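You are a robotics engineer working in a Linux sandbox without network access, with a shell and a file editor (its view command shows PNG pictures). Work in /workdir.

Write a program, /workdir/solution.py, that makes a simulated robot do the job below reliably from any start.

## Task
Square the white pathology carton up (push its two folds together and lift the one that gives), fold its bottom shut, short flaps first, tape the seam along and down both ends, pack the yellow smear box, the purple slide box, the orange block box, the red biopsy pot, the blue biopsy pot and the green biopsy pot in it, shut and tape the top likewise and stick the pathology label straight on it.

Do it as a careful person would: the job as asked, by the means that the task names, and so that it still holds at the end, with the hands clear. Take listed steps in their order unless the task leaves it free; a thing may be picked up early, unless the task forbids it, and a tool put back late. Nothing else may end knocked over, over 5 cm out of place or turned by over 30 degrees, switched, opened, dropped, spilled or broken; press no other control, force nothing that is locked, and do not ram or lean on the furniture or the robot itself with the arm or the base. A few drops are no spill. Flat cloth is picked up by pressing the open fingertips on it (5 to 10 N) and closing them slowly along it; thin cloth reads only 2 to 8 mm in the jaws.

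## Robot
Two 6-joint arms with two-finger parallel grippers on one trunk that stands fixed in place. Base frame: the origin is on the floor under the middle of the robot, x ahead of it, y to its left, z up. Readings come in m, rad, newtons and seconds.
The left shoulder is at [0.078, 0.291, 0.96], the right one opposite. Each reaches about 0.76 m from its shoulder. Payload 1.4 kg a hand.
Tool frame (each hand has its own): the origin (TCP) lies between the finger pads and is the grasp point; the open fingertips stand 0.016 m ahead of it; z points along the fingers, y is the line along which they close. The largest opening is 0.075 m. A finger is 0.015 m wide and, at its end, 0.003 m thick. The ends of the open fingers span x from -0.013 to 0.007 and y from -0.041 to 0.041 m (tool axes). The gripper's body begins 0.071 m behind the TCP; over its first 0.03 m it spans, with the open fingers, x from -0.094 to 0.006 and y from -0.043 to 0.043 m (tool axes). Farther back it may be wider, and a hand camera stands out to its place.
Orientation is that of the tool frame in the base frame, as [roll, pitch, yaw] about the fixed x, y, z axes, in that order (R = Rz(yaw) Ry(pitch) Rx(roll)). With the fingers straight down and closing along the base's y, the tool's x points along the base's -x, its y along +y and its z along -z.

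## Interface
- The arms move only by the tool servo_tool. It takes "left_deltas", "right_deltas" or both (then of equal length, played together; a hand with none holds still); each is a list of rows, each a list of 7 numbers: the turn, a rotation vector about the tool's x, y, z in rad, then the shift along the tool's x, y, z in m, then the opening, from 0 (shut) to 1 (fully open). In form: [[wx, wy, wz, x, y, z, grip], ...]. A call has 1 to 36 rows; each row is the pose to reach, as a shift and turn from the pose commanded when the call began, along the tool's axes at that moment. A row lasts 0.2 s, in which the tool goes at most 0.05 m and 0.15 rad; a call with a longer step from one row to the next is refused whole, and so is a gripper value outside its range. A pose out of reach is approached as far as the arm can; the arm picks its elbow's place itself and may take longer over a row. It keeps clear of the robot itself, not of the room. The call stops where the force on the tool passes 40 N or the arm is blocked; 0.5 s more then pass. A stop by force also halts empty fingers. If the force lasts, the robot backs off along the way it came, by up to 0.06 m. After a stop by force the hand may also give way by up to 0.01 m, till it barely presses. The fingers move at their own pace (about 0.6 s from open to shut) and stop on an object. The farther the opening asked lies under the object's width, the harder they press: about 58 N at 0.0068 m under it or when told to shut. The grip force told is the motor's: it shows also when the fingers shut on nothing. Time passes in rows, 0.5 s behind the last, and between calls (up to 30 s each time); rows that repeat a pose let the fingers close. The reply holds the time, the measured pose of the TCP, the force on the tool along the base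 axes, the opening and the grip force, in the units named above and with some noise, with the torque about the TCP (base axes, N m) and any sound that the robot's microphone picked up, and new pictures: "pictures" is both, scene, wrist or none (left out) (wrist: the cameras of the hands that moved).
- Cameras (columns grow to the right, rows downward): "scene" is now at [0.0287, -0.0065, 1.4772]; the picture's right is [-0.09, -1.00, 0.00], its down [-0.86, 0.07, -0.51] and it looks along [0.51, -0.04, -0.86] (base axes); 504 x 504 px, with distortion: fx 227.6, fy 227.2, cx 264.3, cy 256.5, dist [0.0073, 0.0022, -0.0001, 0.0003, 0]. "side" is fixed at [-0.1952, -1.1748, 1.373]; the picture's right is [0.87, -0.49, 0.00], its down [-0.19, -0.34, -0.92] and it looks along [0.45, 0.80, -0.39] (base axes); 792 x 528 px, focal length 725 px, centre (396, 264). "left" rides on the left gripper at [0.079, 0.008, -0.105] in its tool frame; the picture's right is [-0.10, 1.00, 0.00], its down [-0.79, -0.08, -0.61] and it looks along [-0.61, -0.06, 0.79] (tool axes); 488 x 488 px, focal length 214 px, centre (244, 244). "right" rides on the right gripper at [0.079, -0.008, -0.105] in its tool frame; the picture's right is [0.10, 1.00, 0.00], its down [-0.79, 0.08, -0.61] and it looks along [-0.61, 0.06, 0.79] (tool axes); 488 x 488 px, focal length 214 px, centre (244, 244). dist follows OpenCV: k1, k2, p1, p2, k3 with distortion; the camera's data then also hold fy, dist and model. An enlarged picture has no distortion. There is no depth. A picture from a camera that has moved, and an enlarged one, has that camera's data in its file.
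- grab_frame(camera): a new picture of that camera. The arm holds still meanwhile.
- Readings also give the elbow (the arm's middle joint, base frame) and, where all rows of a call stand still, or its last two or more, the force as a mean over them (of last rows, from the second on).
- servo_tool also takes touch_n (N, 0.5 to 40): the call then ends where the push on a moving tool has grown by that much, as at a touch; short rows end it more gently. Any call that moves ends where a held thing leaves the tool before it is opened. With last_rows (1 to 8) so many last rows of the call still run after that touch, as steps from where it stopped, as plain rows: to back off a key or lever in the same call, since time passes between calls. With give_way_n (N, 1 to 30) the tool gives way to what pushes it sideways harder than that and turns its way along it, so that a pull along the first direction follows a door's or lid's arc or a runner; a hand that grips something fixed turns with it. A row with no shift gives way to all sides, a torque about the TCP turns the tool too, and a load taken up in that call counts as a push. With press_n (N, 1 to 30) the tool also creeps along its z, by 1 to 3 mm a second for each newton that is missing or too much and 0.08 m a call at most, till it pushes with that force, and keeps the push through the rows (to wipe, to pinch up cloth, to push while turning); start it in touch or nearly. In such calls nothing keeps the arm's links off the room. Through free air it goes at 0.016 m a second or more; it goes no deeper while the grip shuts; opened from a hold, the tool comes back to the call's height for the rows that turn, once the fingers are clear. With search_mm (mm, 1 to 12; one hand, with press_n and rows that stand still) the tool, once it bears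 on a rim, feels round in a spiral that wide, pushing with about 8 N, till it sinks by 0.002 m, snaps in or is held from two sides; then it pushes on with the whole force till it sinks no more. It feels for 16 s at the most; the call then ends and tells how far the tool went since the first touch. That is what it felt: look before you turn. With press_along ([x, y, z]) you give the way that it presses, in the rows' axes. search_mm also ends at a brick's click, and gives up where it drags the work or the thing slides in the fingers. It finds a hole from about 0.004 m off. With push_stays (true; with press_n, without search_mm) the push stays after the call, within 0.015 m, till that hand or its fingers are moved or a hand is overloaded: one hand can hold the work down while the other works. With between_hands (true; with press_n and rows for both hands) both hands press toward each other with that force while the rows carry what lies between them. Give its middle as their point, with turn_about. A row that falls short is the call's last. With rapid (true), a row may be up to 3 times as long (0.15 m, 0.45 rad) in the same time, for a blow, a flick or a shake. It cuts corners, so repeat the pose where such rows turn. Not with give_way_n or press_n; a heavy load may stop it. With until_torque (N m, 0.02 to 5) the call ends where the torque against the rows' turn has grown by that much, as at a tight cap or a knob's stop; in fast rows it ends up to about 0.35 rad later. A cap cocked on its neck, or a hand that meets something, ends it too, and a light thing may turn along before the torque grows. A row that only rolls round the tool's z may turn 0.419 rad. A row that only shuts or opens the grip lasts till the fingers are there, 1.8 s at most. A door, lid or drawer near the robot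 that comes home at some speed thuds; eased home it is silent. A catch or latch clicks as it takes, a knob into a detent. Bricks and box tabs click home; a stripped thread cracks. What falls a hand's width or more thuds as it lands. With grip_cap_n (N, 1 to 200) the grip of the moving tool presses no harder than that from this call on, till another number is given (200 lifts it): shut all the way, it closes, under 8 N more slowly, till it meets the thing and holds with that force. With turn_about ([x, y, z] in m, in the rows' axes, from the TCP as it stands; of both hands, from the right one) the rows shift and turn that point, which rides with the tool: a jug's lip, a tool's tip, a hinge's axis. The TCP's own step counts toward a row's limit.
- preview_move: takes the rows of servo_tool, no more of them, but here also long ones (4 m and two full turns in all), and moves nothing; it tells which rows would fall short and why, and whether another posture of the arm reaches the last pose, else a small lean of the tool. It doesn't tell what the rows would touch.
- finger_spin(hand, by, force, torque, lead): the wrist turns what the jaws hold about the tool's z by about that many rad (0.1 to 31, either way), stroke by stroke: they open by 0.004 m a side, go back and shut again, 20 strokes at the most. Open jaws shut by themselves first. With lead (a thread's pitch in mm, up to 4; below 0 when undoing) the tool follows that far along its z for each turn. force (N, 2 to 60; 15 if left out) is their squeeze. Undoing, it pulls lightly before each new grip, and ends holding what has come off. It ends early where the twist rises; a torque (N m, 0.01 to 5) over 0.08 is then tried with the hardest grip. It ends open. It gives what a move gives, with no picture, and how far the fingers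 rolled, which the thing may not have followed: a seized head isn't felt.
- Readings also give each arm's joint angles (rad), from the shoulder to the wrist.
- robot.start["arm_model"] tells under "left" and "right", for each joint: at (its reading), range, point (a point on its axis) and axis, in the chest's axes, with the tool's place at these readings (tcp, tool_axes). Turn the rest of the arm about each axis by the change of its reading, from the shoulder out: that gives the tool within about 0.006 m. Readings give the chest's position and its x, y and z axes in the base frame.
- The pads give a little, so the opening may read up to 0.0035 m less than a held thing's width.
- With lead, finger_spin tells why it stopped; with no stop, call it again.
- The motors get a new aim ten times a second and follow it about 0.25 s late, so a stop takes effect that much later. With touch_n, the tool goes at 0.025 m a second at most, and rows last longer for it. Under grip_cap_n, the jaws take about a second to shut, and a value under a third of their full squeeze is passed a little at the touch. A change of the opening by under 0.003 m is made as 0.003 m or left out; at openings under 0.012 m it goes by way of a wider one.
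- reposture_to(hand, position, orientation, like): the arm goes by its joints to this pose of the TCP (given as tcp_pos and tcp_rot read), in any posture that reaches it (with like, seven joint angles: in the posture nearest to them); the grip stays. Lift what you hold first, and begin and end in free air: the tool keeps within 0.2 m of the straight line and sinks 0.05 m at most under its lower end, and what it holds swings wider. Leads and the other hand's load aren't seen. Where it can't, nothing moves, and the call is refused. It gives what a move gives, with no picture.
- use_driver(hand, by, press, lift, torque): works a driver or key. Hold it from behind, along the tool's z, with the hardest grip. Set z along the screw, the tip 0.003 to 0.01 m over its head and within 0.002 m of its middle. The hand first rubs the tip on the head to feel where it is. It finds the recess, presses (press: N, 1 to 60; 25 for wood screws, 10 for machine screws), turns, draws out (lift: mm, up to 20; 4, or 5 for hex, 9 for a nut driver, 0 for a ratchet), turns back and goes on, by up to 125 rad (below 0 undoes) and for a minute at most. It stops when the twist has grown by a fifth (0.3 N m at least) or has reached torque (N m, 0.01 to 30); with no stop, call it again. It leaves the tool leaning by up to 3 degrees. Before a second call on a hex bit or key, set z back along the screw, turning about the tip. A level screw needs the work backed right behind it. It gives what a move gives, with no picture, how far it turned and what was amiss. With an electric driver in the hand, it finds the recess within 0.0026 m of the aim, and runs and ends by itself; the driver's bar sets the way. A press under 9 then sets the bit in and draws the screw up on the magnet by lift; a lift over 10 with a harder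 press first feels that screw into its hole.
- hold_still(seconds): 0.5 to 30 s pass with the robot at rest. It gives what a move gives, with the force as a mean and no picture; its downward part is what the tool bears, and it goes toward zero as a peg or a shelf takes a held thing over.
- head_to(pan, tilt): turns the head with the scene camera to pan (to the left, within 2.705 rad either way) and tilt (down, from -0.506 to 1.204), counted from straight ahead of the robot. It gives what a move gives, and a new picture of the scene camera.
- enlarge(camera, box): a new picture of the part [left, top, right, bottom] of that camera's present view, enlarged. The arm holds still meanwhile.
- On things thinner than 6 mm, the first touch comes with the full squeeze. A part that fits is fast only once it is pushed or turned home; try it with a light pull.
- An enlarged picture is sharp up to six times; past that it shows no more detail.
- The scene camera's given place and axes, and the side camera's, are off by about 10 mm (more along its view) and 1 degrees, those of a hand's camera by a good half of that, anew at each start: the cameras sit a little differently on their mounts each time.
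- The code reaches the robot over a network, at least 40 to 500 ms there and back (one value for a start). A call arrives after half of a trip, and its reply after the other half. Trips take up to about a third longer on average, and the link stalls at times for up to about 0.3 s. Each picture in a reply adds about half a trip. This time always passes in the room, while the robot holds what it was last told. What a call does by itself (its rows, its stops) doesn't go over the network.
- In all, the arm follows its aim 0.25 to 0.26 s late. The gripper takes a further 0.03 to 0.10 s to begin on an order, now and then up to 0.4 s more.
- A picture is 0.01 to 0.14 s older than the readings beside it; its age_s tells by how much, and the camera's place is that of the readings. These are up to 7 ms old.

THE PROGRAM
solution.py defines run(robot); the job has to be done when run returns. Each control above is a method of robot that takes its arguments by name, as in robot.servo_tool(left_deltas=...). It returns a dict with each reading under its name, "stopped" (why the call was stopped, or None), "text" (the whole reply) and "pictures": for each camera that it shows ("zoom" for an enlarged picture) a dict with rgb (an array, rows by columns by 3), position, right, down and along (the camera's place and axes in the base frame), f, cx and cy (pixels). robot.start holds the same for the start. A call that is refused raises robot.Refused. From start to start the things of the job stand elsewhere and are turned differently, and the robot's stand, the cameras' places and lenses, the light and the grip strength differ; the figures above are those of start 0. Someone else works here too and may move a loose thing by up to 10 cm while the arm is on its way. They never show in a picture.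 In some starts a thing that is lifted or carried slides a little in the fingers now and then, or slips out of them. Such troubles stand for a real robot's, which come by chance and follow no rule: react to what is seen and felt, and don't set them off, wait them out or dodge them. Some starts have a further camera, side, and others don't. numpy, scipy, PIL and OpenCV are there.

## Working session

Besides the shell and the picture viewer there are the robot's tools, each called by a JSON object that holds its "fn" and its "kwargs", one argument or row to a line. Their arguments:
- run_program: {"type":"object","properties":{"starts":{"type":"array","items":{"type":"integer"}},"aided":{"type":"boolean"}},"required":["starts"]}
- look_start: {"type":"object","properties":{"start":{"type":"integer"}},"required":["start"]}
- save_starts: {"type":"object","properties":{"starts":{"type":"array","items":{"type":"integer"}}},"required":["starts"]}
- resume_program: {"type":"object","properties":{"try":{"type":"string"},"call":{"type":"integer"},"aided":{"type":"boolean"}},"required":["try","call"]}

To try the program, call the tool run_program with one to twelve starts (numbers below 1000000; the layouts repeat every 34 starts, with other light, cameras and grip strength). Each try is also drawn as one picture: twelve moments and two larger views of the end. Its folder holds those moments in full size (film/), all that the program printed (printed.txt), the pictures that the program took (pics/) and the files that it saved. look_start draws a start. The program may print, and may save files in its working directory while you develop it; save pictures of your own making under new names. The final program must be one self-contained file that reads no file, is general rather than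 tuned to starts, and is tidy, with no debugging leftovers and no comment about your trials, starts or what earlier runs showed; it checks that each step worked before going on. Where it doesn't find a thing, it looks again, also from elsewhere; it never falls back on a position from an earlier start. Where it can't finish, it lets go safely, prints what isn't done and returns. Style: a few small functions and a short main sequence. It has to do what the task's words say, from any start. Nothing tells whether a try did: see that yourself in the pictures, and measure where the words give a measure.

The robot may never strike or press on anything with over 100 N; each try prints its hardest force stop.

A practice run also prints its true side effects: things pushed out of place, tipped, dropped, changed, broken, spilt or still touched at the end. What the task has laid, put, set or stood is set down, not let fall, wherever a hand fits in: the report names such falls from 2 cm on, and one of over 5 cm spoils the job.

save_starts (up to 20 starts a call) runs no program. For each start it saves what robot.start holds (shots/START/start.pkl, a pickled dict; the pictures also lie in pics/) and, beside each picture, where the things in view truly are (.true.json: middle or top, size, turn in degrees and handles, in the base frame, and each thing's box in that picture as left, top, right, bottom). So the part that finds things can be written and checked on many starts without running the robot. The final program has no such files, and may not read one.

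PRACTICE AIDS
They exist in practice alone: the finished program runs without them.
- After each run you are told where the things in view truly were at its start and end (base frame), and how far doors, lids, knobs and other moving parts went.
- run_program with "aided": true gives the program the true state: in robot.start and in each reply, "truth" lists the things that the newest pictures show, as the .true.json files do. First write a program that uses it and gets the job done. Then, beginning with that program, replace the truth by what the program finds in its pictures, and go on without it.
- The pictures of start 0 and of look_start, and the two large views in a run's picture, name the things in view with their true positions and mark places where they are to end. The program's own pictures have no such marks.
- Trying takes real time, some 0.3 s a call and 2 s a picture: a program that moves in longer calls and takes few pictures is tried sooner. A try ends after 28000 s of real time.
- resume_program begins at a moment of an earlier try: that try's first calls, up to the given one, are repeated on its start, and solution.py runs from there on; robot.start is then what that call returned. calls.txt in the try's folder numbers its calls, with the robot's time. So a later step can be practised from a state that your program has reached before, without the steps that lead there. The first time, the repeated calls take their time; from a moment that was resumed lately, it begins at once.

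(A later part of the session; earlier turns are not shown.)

```bash
cd /workdir && cat src/b_scene.py
```

```text
# ---------------------------------------------------------------- the things

NO_PANELS = np.zeros((0, 4, 3))
FAR, LEFT, NEAR, RIGHT = range(4)
SHUT = 90, 120, 90, 120
GUN = {'roll': (0.128, 0.026, 0.052, 0.052, 0.03), 'nose': (0.2, -0.024, 0.048, 0.024, 0.03), 'handle': (0.005, 0, 0.07, 0.011, 0.015)}
TAPE_HUE = 30
UPTURNED, UPRIGHT, LYING = TABLE + 0.177, TABLE + 0.1025, TABLE + 0.153
ITEMS = {'yellow smear box': (50, (0.08, 0.04, 0.022)), 'purple slide box': (270, (0.082, 0.034, 0.03)),
         'orange block box': (23, (0.062, 0.046, 0.034)), 'red biopsy pot': (0, (0.042, 0.042, 0.042)),
         'blue biopsy pot': (218, (0.042, 0.042, 0.042)), 'green biopsy pot': (138, (0.042, 0.042, 0.042))}


class Pose:
    """A place with level axes U and V, turned by angle."""

    def __init__(self, centre, angle, height):
        self.top, self.angle = np.r_[centre[:2], height], angle
        self.axes = yawed(angle)
        self.U, self.V, _ = self.axes.T

    @property
    def values(self):
        return np.r_[self.top[:2], self.angle]

    def at(self, u, v, z):
        return self.top + self.axes @ (u, v, z)

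    def moved(self, u, v, z=0, angle=0):
        return Pose(self.at(u, v, 0), self.angle + angle, self.top[2] + z)

    def raised(self, height):
        return Pose(self.top, self.angle, height)

    def off(self, other):
        return np.linalg.norm(self.top - other.top) + 0.002 * abs(wrap(self.angle - other.angle))

    def block(self, u, v, low, high):
        return self.at(0, 0, (low + high) / 2), self.axes, np.array([u, v, (high - low) / 2])

    def spread(self, points):
        return self.top + np.asarray(points) @ self.axes.T


def grid(*lines):
    return np.stack(np.meshgrid(*lines), -1).reshape(-1, len(lines))


def patch(u, v, z=0):
    return grid(np.linspace(-u, u, 9), np.linspace(-v, v, 9), [z])


STANDING = patch(0.0765, 0.1115)


def poses_spread(places, points):
    """The points as they lie for each of many places (x, y, angle)."""
    return places[:, None] * [1, 1, 0] + points @ turn(np.radians(-places[:, 2:]) * Z)


def placed(values, height, segments, panels=NO_PANELS):
    pose = Pose(values, values[2], height)
    return pose.spread(segments), pose.spread(panels)


def cuboid(top, height):
    return np.array([top] + [[a, b, b - height * Z, a - height * Z] for a, b in outline(top)])


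def flat_wire(values):
    """The upper flaps of the flat carton, which may gape by an angle: U runs from its bottom flaps to its top flaps, V along its walls."""
    raised = 0.15 * np.array([0, 1 - cosd(values[3]), sind(values[3])])
    flaps = [np.array([(0.054 * s, v, 0.0125), (0.1265 * s, v, 0.0125), (0.1265 * s, w, z), (0.054 * s, w, z)]) + np.outer([1, 1, w < 0, w < 0], raised)
             for s in (-1, 1) for v, w, z in ((0.038, 0.183, 0.0075), (0.032, -0.183, 0.0125))]
    return placed(values, TABLE, np.vstack([outline(flap)[:3] for flap in flaps]))


def finger_wire():
    """The open fingers' outline as their own camera sees it, in the tool's axes."""
    inner = [(-0.04, 0.0388, -0.0245), (-0.0108, 0.0388, 0.016), (0.005, 0.0388, 0.016)]
    outer = [(0.005, 0.0409, 0.016), (0.006, 0.045, -0.0115), (0.006, 0.0525, -0.03)]
    finger = np.vstack([outline(inner)[:2], outline(outer)[:2]])
    return np.vstack([finger, finger * [1, -1, 1]]), NO_PANELS


def carton_wire(values, height):
    """The squared carton, from its rim's middle (its upper wall's when it lies, open end to the robot), skew and four flap angles."""
    skew, flaps = values[3], values[4:]
    rim = rectangle((0, 0, 0), 0.0765 * np.array([cosd(skew), sind(skew), 0]), (0, 0.1115, 0))[[1, 2, 3, 0]]
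    drop = (0.177 if height == LYING else height - TABLE) * Z
    panels = []
    for a, b, angle in zip(rim, np.roll(rim, -1, 0), flaps):
        run = unit(b - a)
        out = 0.076 * (cosd(angle) * Z + sind(angle) * np.cross(Z, run))
        panels += [[a + 0.003 * run, a + 0.003 * run + out, b - 0.003 * run + out, b - 0.003 * run], [a, a - drop, b - drop, b]]
    panels = np.array(panels)
    if height == LYING:
        panels = (panels - rim[:2].mean(0) + 0.0505 * Z) @ turn([0, np.pi / 2, 0]) + 0.0765 * (cosd(skew) - 1) * Z
    return placed(values, height, outline(*panels), panels)


def taped_wire(values, height):
    faces = cuboid(rectangle(0.002 * Z, (0.0775, 0, 0), (0, 0.1125, 0)), height - TABLE + 0.002)
    tape = rectangle(0.002 * Z, (0.024, 0, 0), (0, 0.1125, 0))
    return placed(values, height, np.vstack([outline(*faces), outline(tape)[1::2]]), faces)


def item_wire(values, size):
    top = rectangle((0, 0, 0), (size[0] / 2, 0, 0), (0, size[1] / 2, 0))
    if size[0] == size[1]:
        rings = [circle(-z * Z, r, count=16) for z, r in ((0, 0.021), (0.011, 0.021), (0.042, 0.0195))]
        inside = [rectangle(-0.021 * Z, 0.0205 * yawed(a)[0], 0.021 * Z) for a in (0, 45, 90, 135)]
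        return placed(values * [1, 1, 0], TABLE + 0.004 + size[2], outline(*rings), inside)
    return placed(values, TABLE + 0.004 + size[2], outline(*cuboid(top, size[2])), cuboid(top, size[2]))


def item_block(item, size):
    return item.block(size[0] / 2, size[1] / 2, -size[2], 0)


def gun_blocks(gun):
    return {name: gun.moved(u, v).block(length, width, -0.03, top) for name, (u, v, length, width, top) in GUN.items()}


def gun_wire(values):
    """The tape gun, from the middle of its handle: U points to the roller, and the roll is on the side of V."""
    rings = [circle(np.array([0.128, 0.026, 0.028]), r) for r in (0.054, 0.037)] + [circle(np.array([0.235, -0.034, 0.028]), 0.012, count=8)]
    return placed(values, TABLE + 0.029, outline(rectangle((0.007, 0, 0.013), (0.0645, 0, 0), (0, 0.0105, 0)), *rings))


def held_gun_wire():
    """The tape gun from any side, in its own axes: the roll, its hub, the handle and the tape that runs to the roller."""
    roll, handle = circle(np.array([0.128, 0.026, 0]), 0.055, count=20), rectangle((0.007, 0, 0), (0.0645, 0, 0), (0, 0.0105, 0))
    sides = np.array([[a - z * Z, b - z * Z, b + z * Z, a + z * Z] for ring, z in ((roll, 0.024), (handle, 0.014)) for a, b in outline(ring)])
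    tape = rectangle((0.18, -0.037, 0), (0.05, -0.009, 0), 0.024 * Z)
    hub = circle(np.array([0.128, 0.026, 0.025]), 0.037)
    return np.vstack([outline(roll - 0.024 * Z, roll + 0.024 * Z, hub, *sides[-4:]), outline(tape)[::2]]), sides


def label_wire(values):
    """The label, whose free end points against U, and its feeder."""
    label, feeder = rectangle((0, 0, 0), (0.057, 0, 0), (0, 0.038, 0)), cuboid(rectangle((0.029, 0, -0.0015), (0.054, 0, 0), (0, 0.0585, 0)), 0.072)
    sides = outline(*feeder[1:]).reshape(4, 4, 2, 3)[:, 1:3].reshape(-1, 2, 3)
    return placed(values, TABLE + 0.075, np.vstack([outline(label), outline(feeder[0])[:3], sides]), np.vstack([[label], feeder]))


def hued(rgb, hue, within=14, least=0.42):
    h, s, v = np.moveaxis(cv2.cvtColor(rgb.reshape(1, -1, 3) / 255, cv2.COLOR_RGB2HSV).reshape(rgb.shape), -1, 0)
    return (np.abs(wrap(h - hue)) < within) & (s > least) & (v > 0.18)


def pale(rgb):
    """Pixels of the carton's colour."""
    return (rgb.min(-1) > 0.84 * rgb.max(-1)) & (rgb[..., 0] > 0.94 * rgb[..., 1]) & (rgb.max(-1) > 95)


class Scene:
    """What the head camera shows, and where the things were last seen."""
    CELL = 0.004
    GRID = np.stack(np.meshgrid(np.arange(0.1, 1.0, CELL), np.arange(-0.85, 0.85, CELL), [0], indexing='ij'), -1)[:, :, 0]

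    def __init__(self, bot):
        self.bot = bot
        self.mounts, self.gains = ({camera: np.full(size, value) for camera in ('scene', *HANDS)} for size, value in ((6, 0.0), (3, 1.0)))
        self.box = self.gun = self.label = self.rest = self.hold = self.slant = None
        self.items, self.gape, self.pried, self.taped = {}, 0, False, False

    def view(self, picture, camera='scene', carrier=BASE):
        blind = np.vstack([np.column_stack(arm.body(arm.q)) + [0, 0, 0, 0.004 if h == camera else 0.01] for h, arm in self.bot.arm.items()])
        return View(dict(picture, rgb=picture['rgb'] * self.gains[camera]), self.mounts[camera], blind, carrier)

    def hand_view(self, h):
        arm = self.bot.arm[h]
        view = self.view(self.bot.call('grab_frame', camera=h)['pictures'][h], h, arm.reading)
        view.place(self.mounts[h], (arm.pos, arm.rot))
        return view

    def look(self, point, size, pan=None):
        """An enlarged picture of so many metres round a point."""
        way = np.asarray(point) - [0, 0, 1.48]
        tilt = min(1.2, np.arctan2(-way[2], np.hypot(*way[:2]) - 0.03))
        whole = self.view(self.bot.call('head_to', pan=float(np.radians(bearing(way)) if pan is None else pan), tilt=float(tilt))['pictures']['scene'])
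        half = min(size / 2 / whole.pixel_size(point), len(whole.rgb) / 2 - 1)
        middle = np.clip(whole.project(np.array(point)), half, len(whole.rgb) - half)
        box = np.r_[middle - half, middle + half].astype(int).tolist()
        return self.view(self.bot.call('enlarge', camera='scene', box=box)['pictures']['zoom'])

    def plan(self, view, z):
        """The picture as seen from above, for things of this height."""
        return view.sample(view.rgb, view.project(self.GRID + z * Z), cv2.BORDER_CONSTANT)

    def cells(self, points):
        return np.round((points[..., :2] - self.GRID[0, 0, :2]) / self.CELL).astype(np.int32)

    def lookup(self, chart, points):
        return chart[tuple(np.moveaxis(np.clip(self.cells(points), 0, np.array(chart.shape) - 1), -1, 0))]

    def depth(self, mask):
        """How deep each cell lies in the mask."""
        inner, outer = (cv2.distanceTransform(m.astype(np.uint8), cv2.DIST_L2, 5) for m in (mask > 0, mask == 0))
        return self.CELL * (inner - outer)

    def room(self, points, firm, avoid):
        """How far the points keep from what stands on the table and from the blocks to avoid; the firm ones also from its edge."""
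        gaps = [self.lookup(self.free, points), self.lookup(self.inside, points) + np.where(firm, 0.035, 1), *(distance(points, block) for block in avoid)]
        return np.min(gaps, axis=(0, -1))

    def lack(self, places, points, avoid=()):
        """For places (x, y, angle) of a thing that covers these points of the table, how much room is wanting."""
        avoid = [*avoid, *(self.bot.things[name] for name in GUN if name in self.bot.things)]
        firm = (np.abs(points[:, 1]) < 0.5 * points[:, 1].max()) | (np.abs(points[:, 0]) < 0.04)
        return (0.035 - self.room(poses_spread(places, points + (TABLE + 0.025) * Z), firm, avoid)).clip(0)

    def spot(self, wanted, points=STANDING, swing=0, weight=8, avoid=()):
        """The pose next to the wanted one that has room for a thing."""
        line = np.arange(-0.15, 0.151, 0.01)
        offsets = grid(line, line, np.arange(-swing, swing + 1, 5))
        cost = 12 * ((offsets * [1.3, 1, 0.0025]) ** 2).sum(1) + weight * self.lack(wanted.values + offsets, points, avoid)
        values = wanted.values + offsets[cost.argmin()]
        return Pose(values, values[2], wanted.top[2])

    def calibrate(self):
        """Find how the head camera sits on its mount from the outline of the robot's own platform, and its colour cast."""
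        views = [self.look([0.1, y, 0.85], 0.9, pan) for y, pan in ((0.25, 1.3), (-0.25, -1.3), (0, 0))]

        def platform(mount):
            for view in views:
                view.place(mount)
            return outline(rectangle((0.0426, 0, 0.854), (0.1216, 0, 0), (0, 0.4354, 0))), NO_PANELS

        self.mounts['scene'], seen, found = fit(platform, np.zeros(6), [0.02] * 3 + [0.03] * 3, views, (24, 16, 10, 6, 3, 3))
        if found.sum() < 0.5 * seen.sum():
            raise Trouble('the head camera cannot be calibrated')
        middle = self.plan(views[-1], TABLE)[70:150, 100:320]
        self.gains['scene'] = np.array([137, 168, 157]) / np.median(middle[hued(middle, 145, 45, 0.09)], 0)

    def lookouts(self, h, flat):
        """Tool poses of all kinds from which a hand's camera sees the flat carton."""
        arm, chance, postures = self.bot.arm[h], np.random.default_rng(0), []
        for yaw, pitch, tilt, far in chance.uniform((-110, -15, -55, 0.24), (110, 75, 55, 0.36), (500, 4)):
            R = lean(*yawed(yaw).T[:2], pitch, tilt)
            eye = flat.top - far * R @ [-0.5, 0, 0.86]
            q = arm.chain.solve(eye - R @ [0.079, 0, -0.105], R) if eye[2] > TABLE + 0.15 else None
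            if q is not None and arm.chain.slack(q) > 0.1 and self.bot.clearance(h, q, 1) > 0.04:
                postures.append(q)
        chosen = postures[:1]
        while len(chosen) < 14:
            chosen.append(max(postures, key=lambda q: np.linalg.norm((chosen - q) * [2, 2, 2, 1.4, 1.4, 1], axis=1).min()))
        return [arm.chain.pose(q) for q in sorted(chosen, key=lambda q: q[5])]

    def calibrate_hand(self, h):
        """Find the offsets of an arm's joints and base from its camera's pictures of the flat carton and of its own fingers."""
        arm, flat, shots = self.bot.arm[h], self.box, []
        for p, R in self.lookouts(h, flat):
            with contextlib.suppress(NoWay):
                self.bot.travel(h, p, R, 1)
                self.bot.go(h, rest=0)
                shots.append((self.hand_view(h), arm.q))
        self.bot.park()
        bare, values = copy.copy(shots[0][0]), np.zeros(12)
        bare.blind = beads()

        def fingers(shift):
            bare.place(np.r_[shift, values[9:]])
            return finger_wire()

        def carton(values):
            for view, q in shots:
                p, R = arm.told.pose(q + values[:6])
                view.place(np.r_[shift, values[9:]], (p + values[6:9], R))
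            return flat_wire(np.r_[flat.values, 0])

        for _ in range(2):
            shift = fit(fingers, np.zeros(3), [0.005] * 3, [bare], (16, 10, 6, 4, 3))[0]
            values, seen, found = fit(carton, np.zeros(12), [0.012] * 3 + [0.04] * 3 + [0.01, 0.01, 0.004] + [0.008] * 3,
                                      [view for view, _ in shots], (24, 24, 16, 10, 6, 4, 3))
        dev('hand', h, shots, shift, values, found.sum() / seen.sum())
        if self.find_flat().off(flat) > 0.006 or found.sum() < 0.45 * seen.sum():
            raise Trouble(f'the {h} arm cannot be calibrated')
        arm.correct(values[:6], values[6:9])
        self.mounts[h] = np.r_[shift, values[9:]]
        white = np.median([view.sample(view.rgb, view.project(flat.spread(patch(0.06, 0.1)))) for view, _ in shots], (0, 1))
        self.gains[h] = self.gains[h] * white.mean() / white

    def patches(self, mask, size):
        """The middles of the patches on the table that fill a square of this size best."""
        fill = cv2.blur((mask & self.table).astype(np.float32), (round(size / self.CELL) | 1,) * 2)
        fill = cv2.GaussianBlur(fill, (0, 0), 1.5)
        for _ in range(3):
            middle = self.GRID.reshape(-1, 3)[fill.argmax()]
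            if fill.max() > 0.15:
                yield middle[:2]
            fill[np.linalg.norm(self.GRID - middle, axis=-1) < size + 0.03] = 0

    def close_up(self, view, wire, pose):
        """A thing's pose as an arm has it, from a picture of its own camera; None if it is not there."""
        def raised(values):
            return [part + values[3] * Z for part in wire(values[:3])]

        fits = [fit(raised, view.search(raised, np.r_[pose.values, up], 0.016, 3), [0.008, 0.008, 3, 0.008], [view], (9, 6, 4, 3)) for up in (-0.008, 0, 0.008)]
        values, seen, found = max(fits, key=lambda result: 2 * result[2].sum() - result[1].sum())
        dev('fit', 'close', view, raised, values, seen, found)
        if found.sum() > 0.72 * (seen.sum() + 4) and abs(values[3]) < 0.022:
            return Pose(values, values[2], pose.top[2] + values[3])

    def locate(self, name, wire, size, last, hints, proves, spread=()):
        """Fit a wire model where the thing was last, then there again with the hands aside, then at the hints from wide pictures."""
        def guesses():
            if last is not None:
                yield last
                self.bot.park()
                yield last
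            for pan in (0, -0.5, 0.5):
                view = self.look([0.45, 0, TABLE], 1.6, pan)
                for hint in hints(view):
                    yield view.search(wire, *hint)

        for guess in guesses():
            view = self.look(wire(guess)[0].mean((0, 1)), size)
            values, seen, found = fit(wire, view.search(wire, guess, 0.028, 9), [0.01, 0.01, 4, *spread], [view], (7, 4, 3))
            dev("fit", name, view, wire, values, seen, found)
            values = proves(view, values, found.sum() / (seen.sum() + 4))
            if values is not None:
                return values
        raise Unseen(f'the {name} is not seen')

    def find_flat(self):
        def hints(view):
            plan = self.plan(view, TABLE)
            return [(np.r_[p, 0, 0], 0.06, 90) for p in self.patches(pale(plan) & (plan.max(-1) > 140) & self.near, 0.25)]

        def proves(view, values, share):
            if self.box is None:
                ways = [values, values + [0, 0, 180, 0]]
                values = min(ways, key=lambda way: view.sample(view.tone, view.project(flat_wire(way)[0][::3].reshape(2, 4, 3).mean(1))).sum())
            elif share < 0.9 and self.pried:
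                fits = [fit(flat_wire, view.search(flat_wire, np.r_[self.box.values, gape], 0.1, 24), [0.01, 0.01, 4, 0.2 + min(gape, 4)], [view], (7, 4, 3))
                        for gape in (0, 5, 10, 16, 24, 33, 44, 56, 70)]
                values, seen, found = max(fits, key=lambda result: 2 * result[2].sum() - result[1].sum())
                dev("fit", "gape", view, flat_wire, values, seen, found)
                share = found.sum() / (seen.sum() + 4)
            return values if share > 0.65 else None

        values = self.locate('flat carton', flat_wire, 0.55, self.box and np.r_[self.box.values, self.gape], hints, proves, [0.2 + min(self.gape, 4)])
        self.gape = values[3] * (values[3] > 2)
        return self.expect_box(Pose(values, wrap(values[2]), TABLE))

    def find_box(self, *doubtful, least=0.6):
        """The squared carton, with its skew and the angles of its flaps; the doubtful flaps are looked for at every angle."""
        height = self.box.top[2]
        guess = np.r_[self.box.values, self.skew, self.flaps]

        def wire(values):
            return carton_wire(values, height)

        def hints(view):
            middles = [view.on_level(view.project(np.r_[p, TABLE]), (height + TABLE) / 2 + 0.02)
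                       for p in self.patches(pale(self.plan(view, TABLE)) & (self.free > 0), 0.2)]
            return [(np.r_[p[:2], guess[2:]], 0.08, 87) for p in middles[:2]] + [(guess, 0.11, 45)]

        def proves(view, values, share):
            for k in 4 + np.array(doubtful if share > 0.6 else range(-1, 4), int):
                tried = np.arange(-36, 37, 2) if k == 3 else np.arange(-18, 20 if height == LYING else 110, 3)
                part = slice(None) if k == 3 else slice(8 * k - 32, 8 * k - 29)
                scores = [view.support(*wire(np.r_[values[:k], a, values[k + 1:]]), part) for a in tried]
                values[k] = tried[np.argmax((np.array(scores) + 3) * (1 + (k > 3) * np.exp(-((tried - guess[k]) / 12) ** 2)))]
            values, seen, found = fit(wire, values, [0.005, 0.005, 2, 2, 3, 3, 3, 3], [view], (4, 3))
            dev("fit", "carton2", view, wire, values, seen, found)
            return values if found.sum() > least * (seen.sum() + 10) and self.lookup(self.free, values) > 0.02 else None

        if self.taped and height != LYING:
            with contextlib.suppress(Unseen):
                values = self.locate('taped carton', lambda values: taped_wire(values, height), 0.46, guess, hints,
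                                     lambda view, values, share: values if share > 0.68 else None, [1] * 5)
                return self.expect_box(Pose(values, values[2], height), 0, SHUT)
        values = self.locate('carton', wire, 0.46, guess, hints, proves, (3, 6, 6, 6, 6))
        return self.expect_box(Pose(values, values[2], height), values[3], values[4:])

    def shows_box(self, box, flaps):
        """Whether the carton is found this way up, with its flaps about so."""
        self.expect_box(box, 0, flaps)
        with contextlib.suppress(Unseen):
            self.find_box(least=0.67)
            return np.abs(self.flaps - flaps).max() < 35
        return False

    def shows_tape(self):
        """Whether tape lies along the seam and down the end that faces the camera."""
        box = self.find_box()
        view, across = self.look(box.top, 0.4), [-0.012, 0, 0.012]
        parts = grid(across, np.linspace(-0.1, 0.1, 21), [0.003]), grid(across, [0.112], np.linspace(-0.025, -0.006, 8))
        shares = [self.coloured(view, box.spread(points), TAPE_HUE) for points in parts]
        dev('tape', view, shares)
        self.taped = shares[0] > 0.3
        return shares[0] > 0.75 and shares[1] > 0.5

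    def box_close_up(self):
        return self.close_up(self.hand_view('left'), lambda values: carton_wire(np.r_[values, self.skew, self.flaps], self.box.top[2]), self.box)

    def expect_box(self, box, skew=0, flaps=(0, 0, 0, 0)):
        self.box, self.skew, self.flaps = box, skew, np.array(flaps, float)
        standing = 0.08, 0.113, -0.18, 0.004 + 0.076 * cosd(min(flaps))
        self.bot.things['carton'] = box.block(*{TABLE: (0.127, 0.186, 0, 0.012 + 0.15 * sind(self.gape)), LYING: (0.127, 0.113, -0.16, 0.003)}.get(box.top[2], standing))
        return box

    def expect_flap(self, flap, angle):
        self.flaps[flap] = angle
        self.expect_box(self.box, self.skew, self.flaps)

    def find_gun(self):
        def hints(view):
            hubs = self.patches(hued(self.plan(view, TABLE + 0.057), 0), 0.06)
            return [(np.r_[hub - (yawed(a) @ [0.128, 0.026, 0])[:2], a], 0.05, 24) for hub in list(hubs)[:1]
                    for a in [max(range(-180, 180, 6), key=lambda a: self.coloured(view, Pose(hub, a, TABLE + 0.04).spread(patch(0.06, 0.008) - [0.12, 0.026, 0]), 0))]]

        def proves(view, values, share):
            return values if share > 0.6 and self.coloured(view, Pose(values, values[2], TABLE + 0.042).spread(patch(0.05, 0.006)), 0) > 0.4 else None

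        values = self.locate('tape gun', gun_wire, 0.42, self.gun and self.gun.values, hints, proves)
        return self.expect_gun(Pose(values, values[2], TABLE + 0.029))

    def sight_gun(self, place, axes):
        """Where the middle of the held gun's handle is in the tool's axes, and how the gun's axes lie in them."""
        arm = self.bot.arm['right']

        def hold(values):
            lie = axes.T @ turn(values[3:])
            return axes.T @ values[:3] - place * lie[:, 0], lie

        def wire(values):
            middle, lie = hold(values)
            return [arm.pos + (middle + part @ lie.T) @ arm.rot.T for part in held_gun_wire()]

        with arm.bare():
            view = self.look(wire(np.zeros(6))[0].mean((0, 1)), 0.4)
        fits = [fit(wire, (along, 0, depth, 0, droop, 0), [0.005, 0.004, 0.006, 0.02, 0.06, 0.025], [view], (12, 8, 6, 4, 3))
                for along, depth, droop in grid([-0.012, 0, 0.012], [-0.02, -0.007, 0.007, 0.02], [-0.05, 0.08, 0.2])]
        values, seen, found = max(fits, key=lambda result: result[2].sum())
        dev('fit', 'held', view, wire, values, seen, found)
        if found.sum() < 0.5 * (seen.sum() + 4):
            raise Trouble('the tape gun is not in the hand')
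        return hold(values)

    def expect_gun(self, gun):
        self.gun = gun
        self.bot.things.update(gun_blocks(gun))
        return gun

    def find_label(self):
        def hints(view):
            return [(np.r_[p, 0], 0.08, 180) for p in self.patches(self.plan(view, TABLE + 0.06).max(-1) < 80, 0.15)]

        values = self.locate('label', label_wire, 0.42, self.label and self.label.values, hints, lambda view, values, share: values if share > 0.65 else None)
        return self.expect_label(Pose(values, values[2], TABLE + 0.075))

    def sight_label(self, tip, along, slope):
        """By how much the label in the hand is shifted and turned from hanging straight from the tip at this slope."""
        axes = frame(cosd(slope) * along - sind(slope) * Z, np.cross(Z, along))
        side = np.array([(0.038, up, ahead) for ahead, up in ((-0.015, -0.0015), (0.023, 0.002), (0.061, 0.002), (0.099, 0))])
        rim = outline(np.vstack([side, side[::-1] * [-1, 1, 1]]))

        def wire(values):
            return tip + values[:3] + rim @ (turn(values[3:]) @ axes).T, NO_PANELS

        view = self.look(tip + 0.04 * axes[:, 2], 0.3)
        fits = [fit(wire, np.r_[shift, 0, 0, 0], [0.006] * 3 + [0.05] * 3, [view], (14, 9, 6, 4, 3)) for shift in grid(*[[-0.007, 0, 0.007]] * 2, [0])]
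        values, seen, found = max(fits, key=lambda result: result[2].sum())
        dev('fit', 'held', view, wire, values, seen, found)
        if found.sum() > 0.7 * (seen.sum() + 4):
            return values[:3], values[3:]
        if self.shows_label():
            raise Trouble('the label has not come off its feeder')
        return np.zeros((2, 3))

    def shows_label(self):
        """Whether the label lies on its feeder."""
        view, points = self.look(self.label.top, 0.3), self.label.spread(patch(0.04, 0.03))
        white = view.sample(view.rgb, view.project(points))[view.shows(points)].min(-1) > 110
        dev('say', 'white', white.sum(), len(white))
        return white.sum() > 0.4 * (len(white) + 4)

    def find_stuck_label(self):
        """The label on the carton. Its edges count twice over the tape, where they are plainest."""
        box = self.find_box()
        guess = box.moved(-0.034, 0, 0.0025, 90)

        def wire(values):
            whole, on_tape = (outline(rectangle((0, half - 0.038, 0), (0.057, 0, 0), (0, half, 0))) for half in (0.038, 0.01))
            return placed(values, guess.top[2], np.vstack([whole, on_tape[[0, 1, 3]]]))

        values = self.locate('stuck label', wire, 0.25, guess.values, lambda view: [], lambda view, values, share: values if share > 0.65 else None)
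        return Pose(values, values[2], guess.top[2])

    def expect_label(self, label):
        self.label, self.bot.things['feeder'] = label, label.moved(0.015, 0).block(0.07, 0.06, -0.075, 0)
        return label

    def find_item(self, name):
        hue, size = ITEMS[name]
        top, last = TABLE + 0.004 + size[2], self.items.get(name)

        def hints(view):
            mask = hued(self.plan(view, top), hue, 11 + hue / 20, 0.35 if hue in (0, 138) else 0.2) & self.near
            mask &= distance(self.GRID + top * Z, self.gun.moved(0.09, 0.016).block(0.155, 0.063, -1, 1)) > 0.02
            return [(np.r_[p, 0], 0.024, 90 * (size[0] > size[1])) for p in self.patches(mask, size[1] + 0.01)]

        def proves(view, values, share):
            return values if share > 0.52 and self.coloured(view, Pose(values, values[2], top).spread(0.45 * patch(*size[:2])), hue) > 0.25 else None

        values = self.locate(name, lambda values: item_wire(values, size), 0.36, last and last.values, hints, proves)
        return self.expect_item(name, Pose(values, values[2] * (size[0] > size[1]), top))

    def item_close_up(self, name):
        """A thing's pose from the left hand's camera, which also tells where its neighbours stand now."""
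        view, found = self.hand_view('left'), {}
        for other, (_, size) in ITEMS.items():
            top = self.items[other].top
            if other == name or other in self.bot.things and np.linalg.norm(top - self.items[name].top) < 0.13 and view.shows(top[None])[0]:
                found[other] = self.close_up(view, lambda values: item_wire(values, size), self.items[other])
                self.bot.things[other] = item_block(found[other] or self.items[other], size)
        return found[name]

    def expect_item(self, name, item):
        self.items[name], self.bot.things[name] = item, item_block(item, ITEMS[name][1])
        return item

    def coloured(self, view, points, hue):
        """How many of the points that show have this hue."""
        seen = view.shows(points)
        return hued(view.sample(view.rgb, view.project(points)), hue, 11 + hue / 20, 0.35 if hue in (0, 138) else 0.12)[seen].sum() / (seen.sum() + 4)

    def survey(self):
        """Find the table, the things of the job, and what else stands on it."""
        view = self.look([0.45, 0, TABLE], 1.8, 0)
        plan = self.plan(view, TABLE)
        green = cv2.morphologyEx((hued(plan, 155, 28, 0.1) & ~hued(plan, 155, 28, 0.4)).astype(np.uint8), cv2.MORPH_OPEN, np.ones((3, 3)))
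        parts = cv2.connectedComponents(green)[1]
        green = (parts == 1 + np.bincount(parts.ravel())[1:].argmax()).astype(np.uint8)
        self.table = cv2.fillConvexPoly(np.zeros_like(green), cv2.convexHull(cv2.findNonZero(green)), 1) > 0
        self.near = self.GRID[..., 0] < 0.72
        self.find_flat()
        self.home = self.find_gun()
        self.find_label()
        for name in ITEMS:
            self.find_item(name)
        for name in ('carton', *GUN):
            centre, axes, half = self.bot.things[name]
            corners = centre + (np.array(list(np.ndindex(2, 2, 2))) * 2 - 1) * (half + (0.006 if name == 'carton' else 0.016)) @ axes.T
            cv2.fillConvexPoly(green, cv2.convexHull(self.cells(view.on_level(view.project(corners), TABLE))[:, ::-1].copy()), 1)
        self.free = self.depth(cv2.morphologyEx(green, cv2.MORPH_CLOSE, np.ones((3, 3))) | ~self.table)
        self.inside = self.depth(self.table)
```

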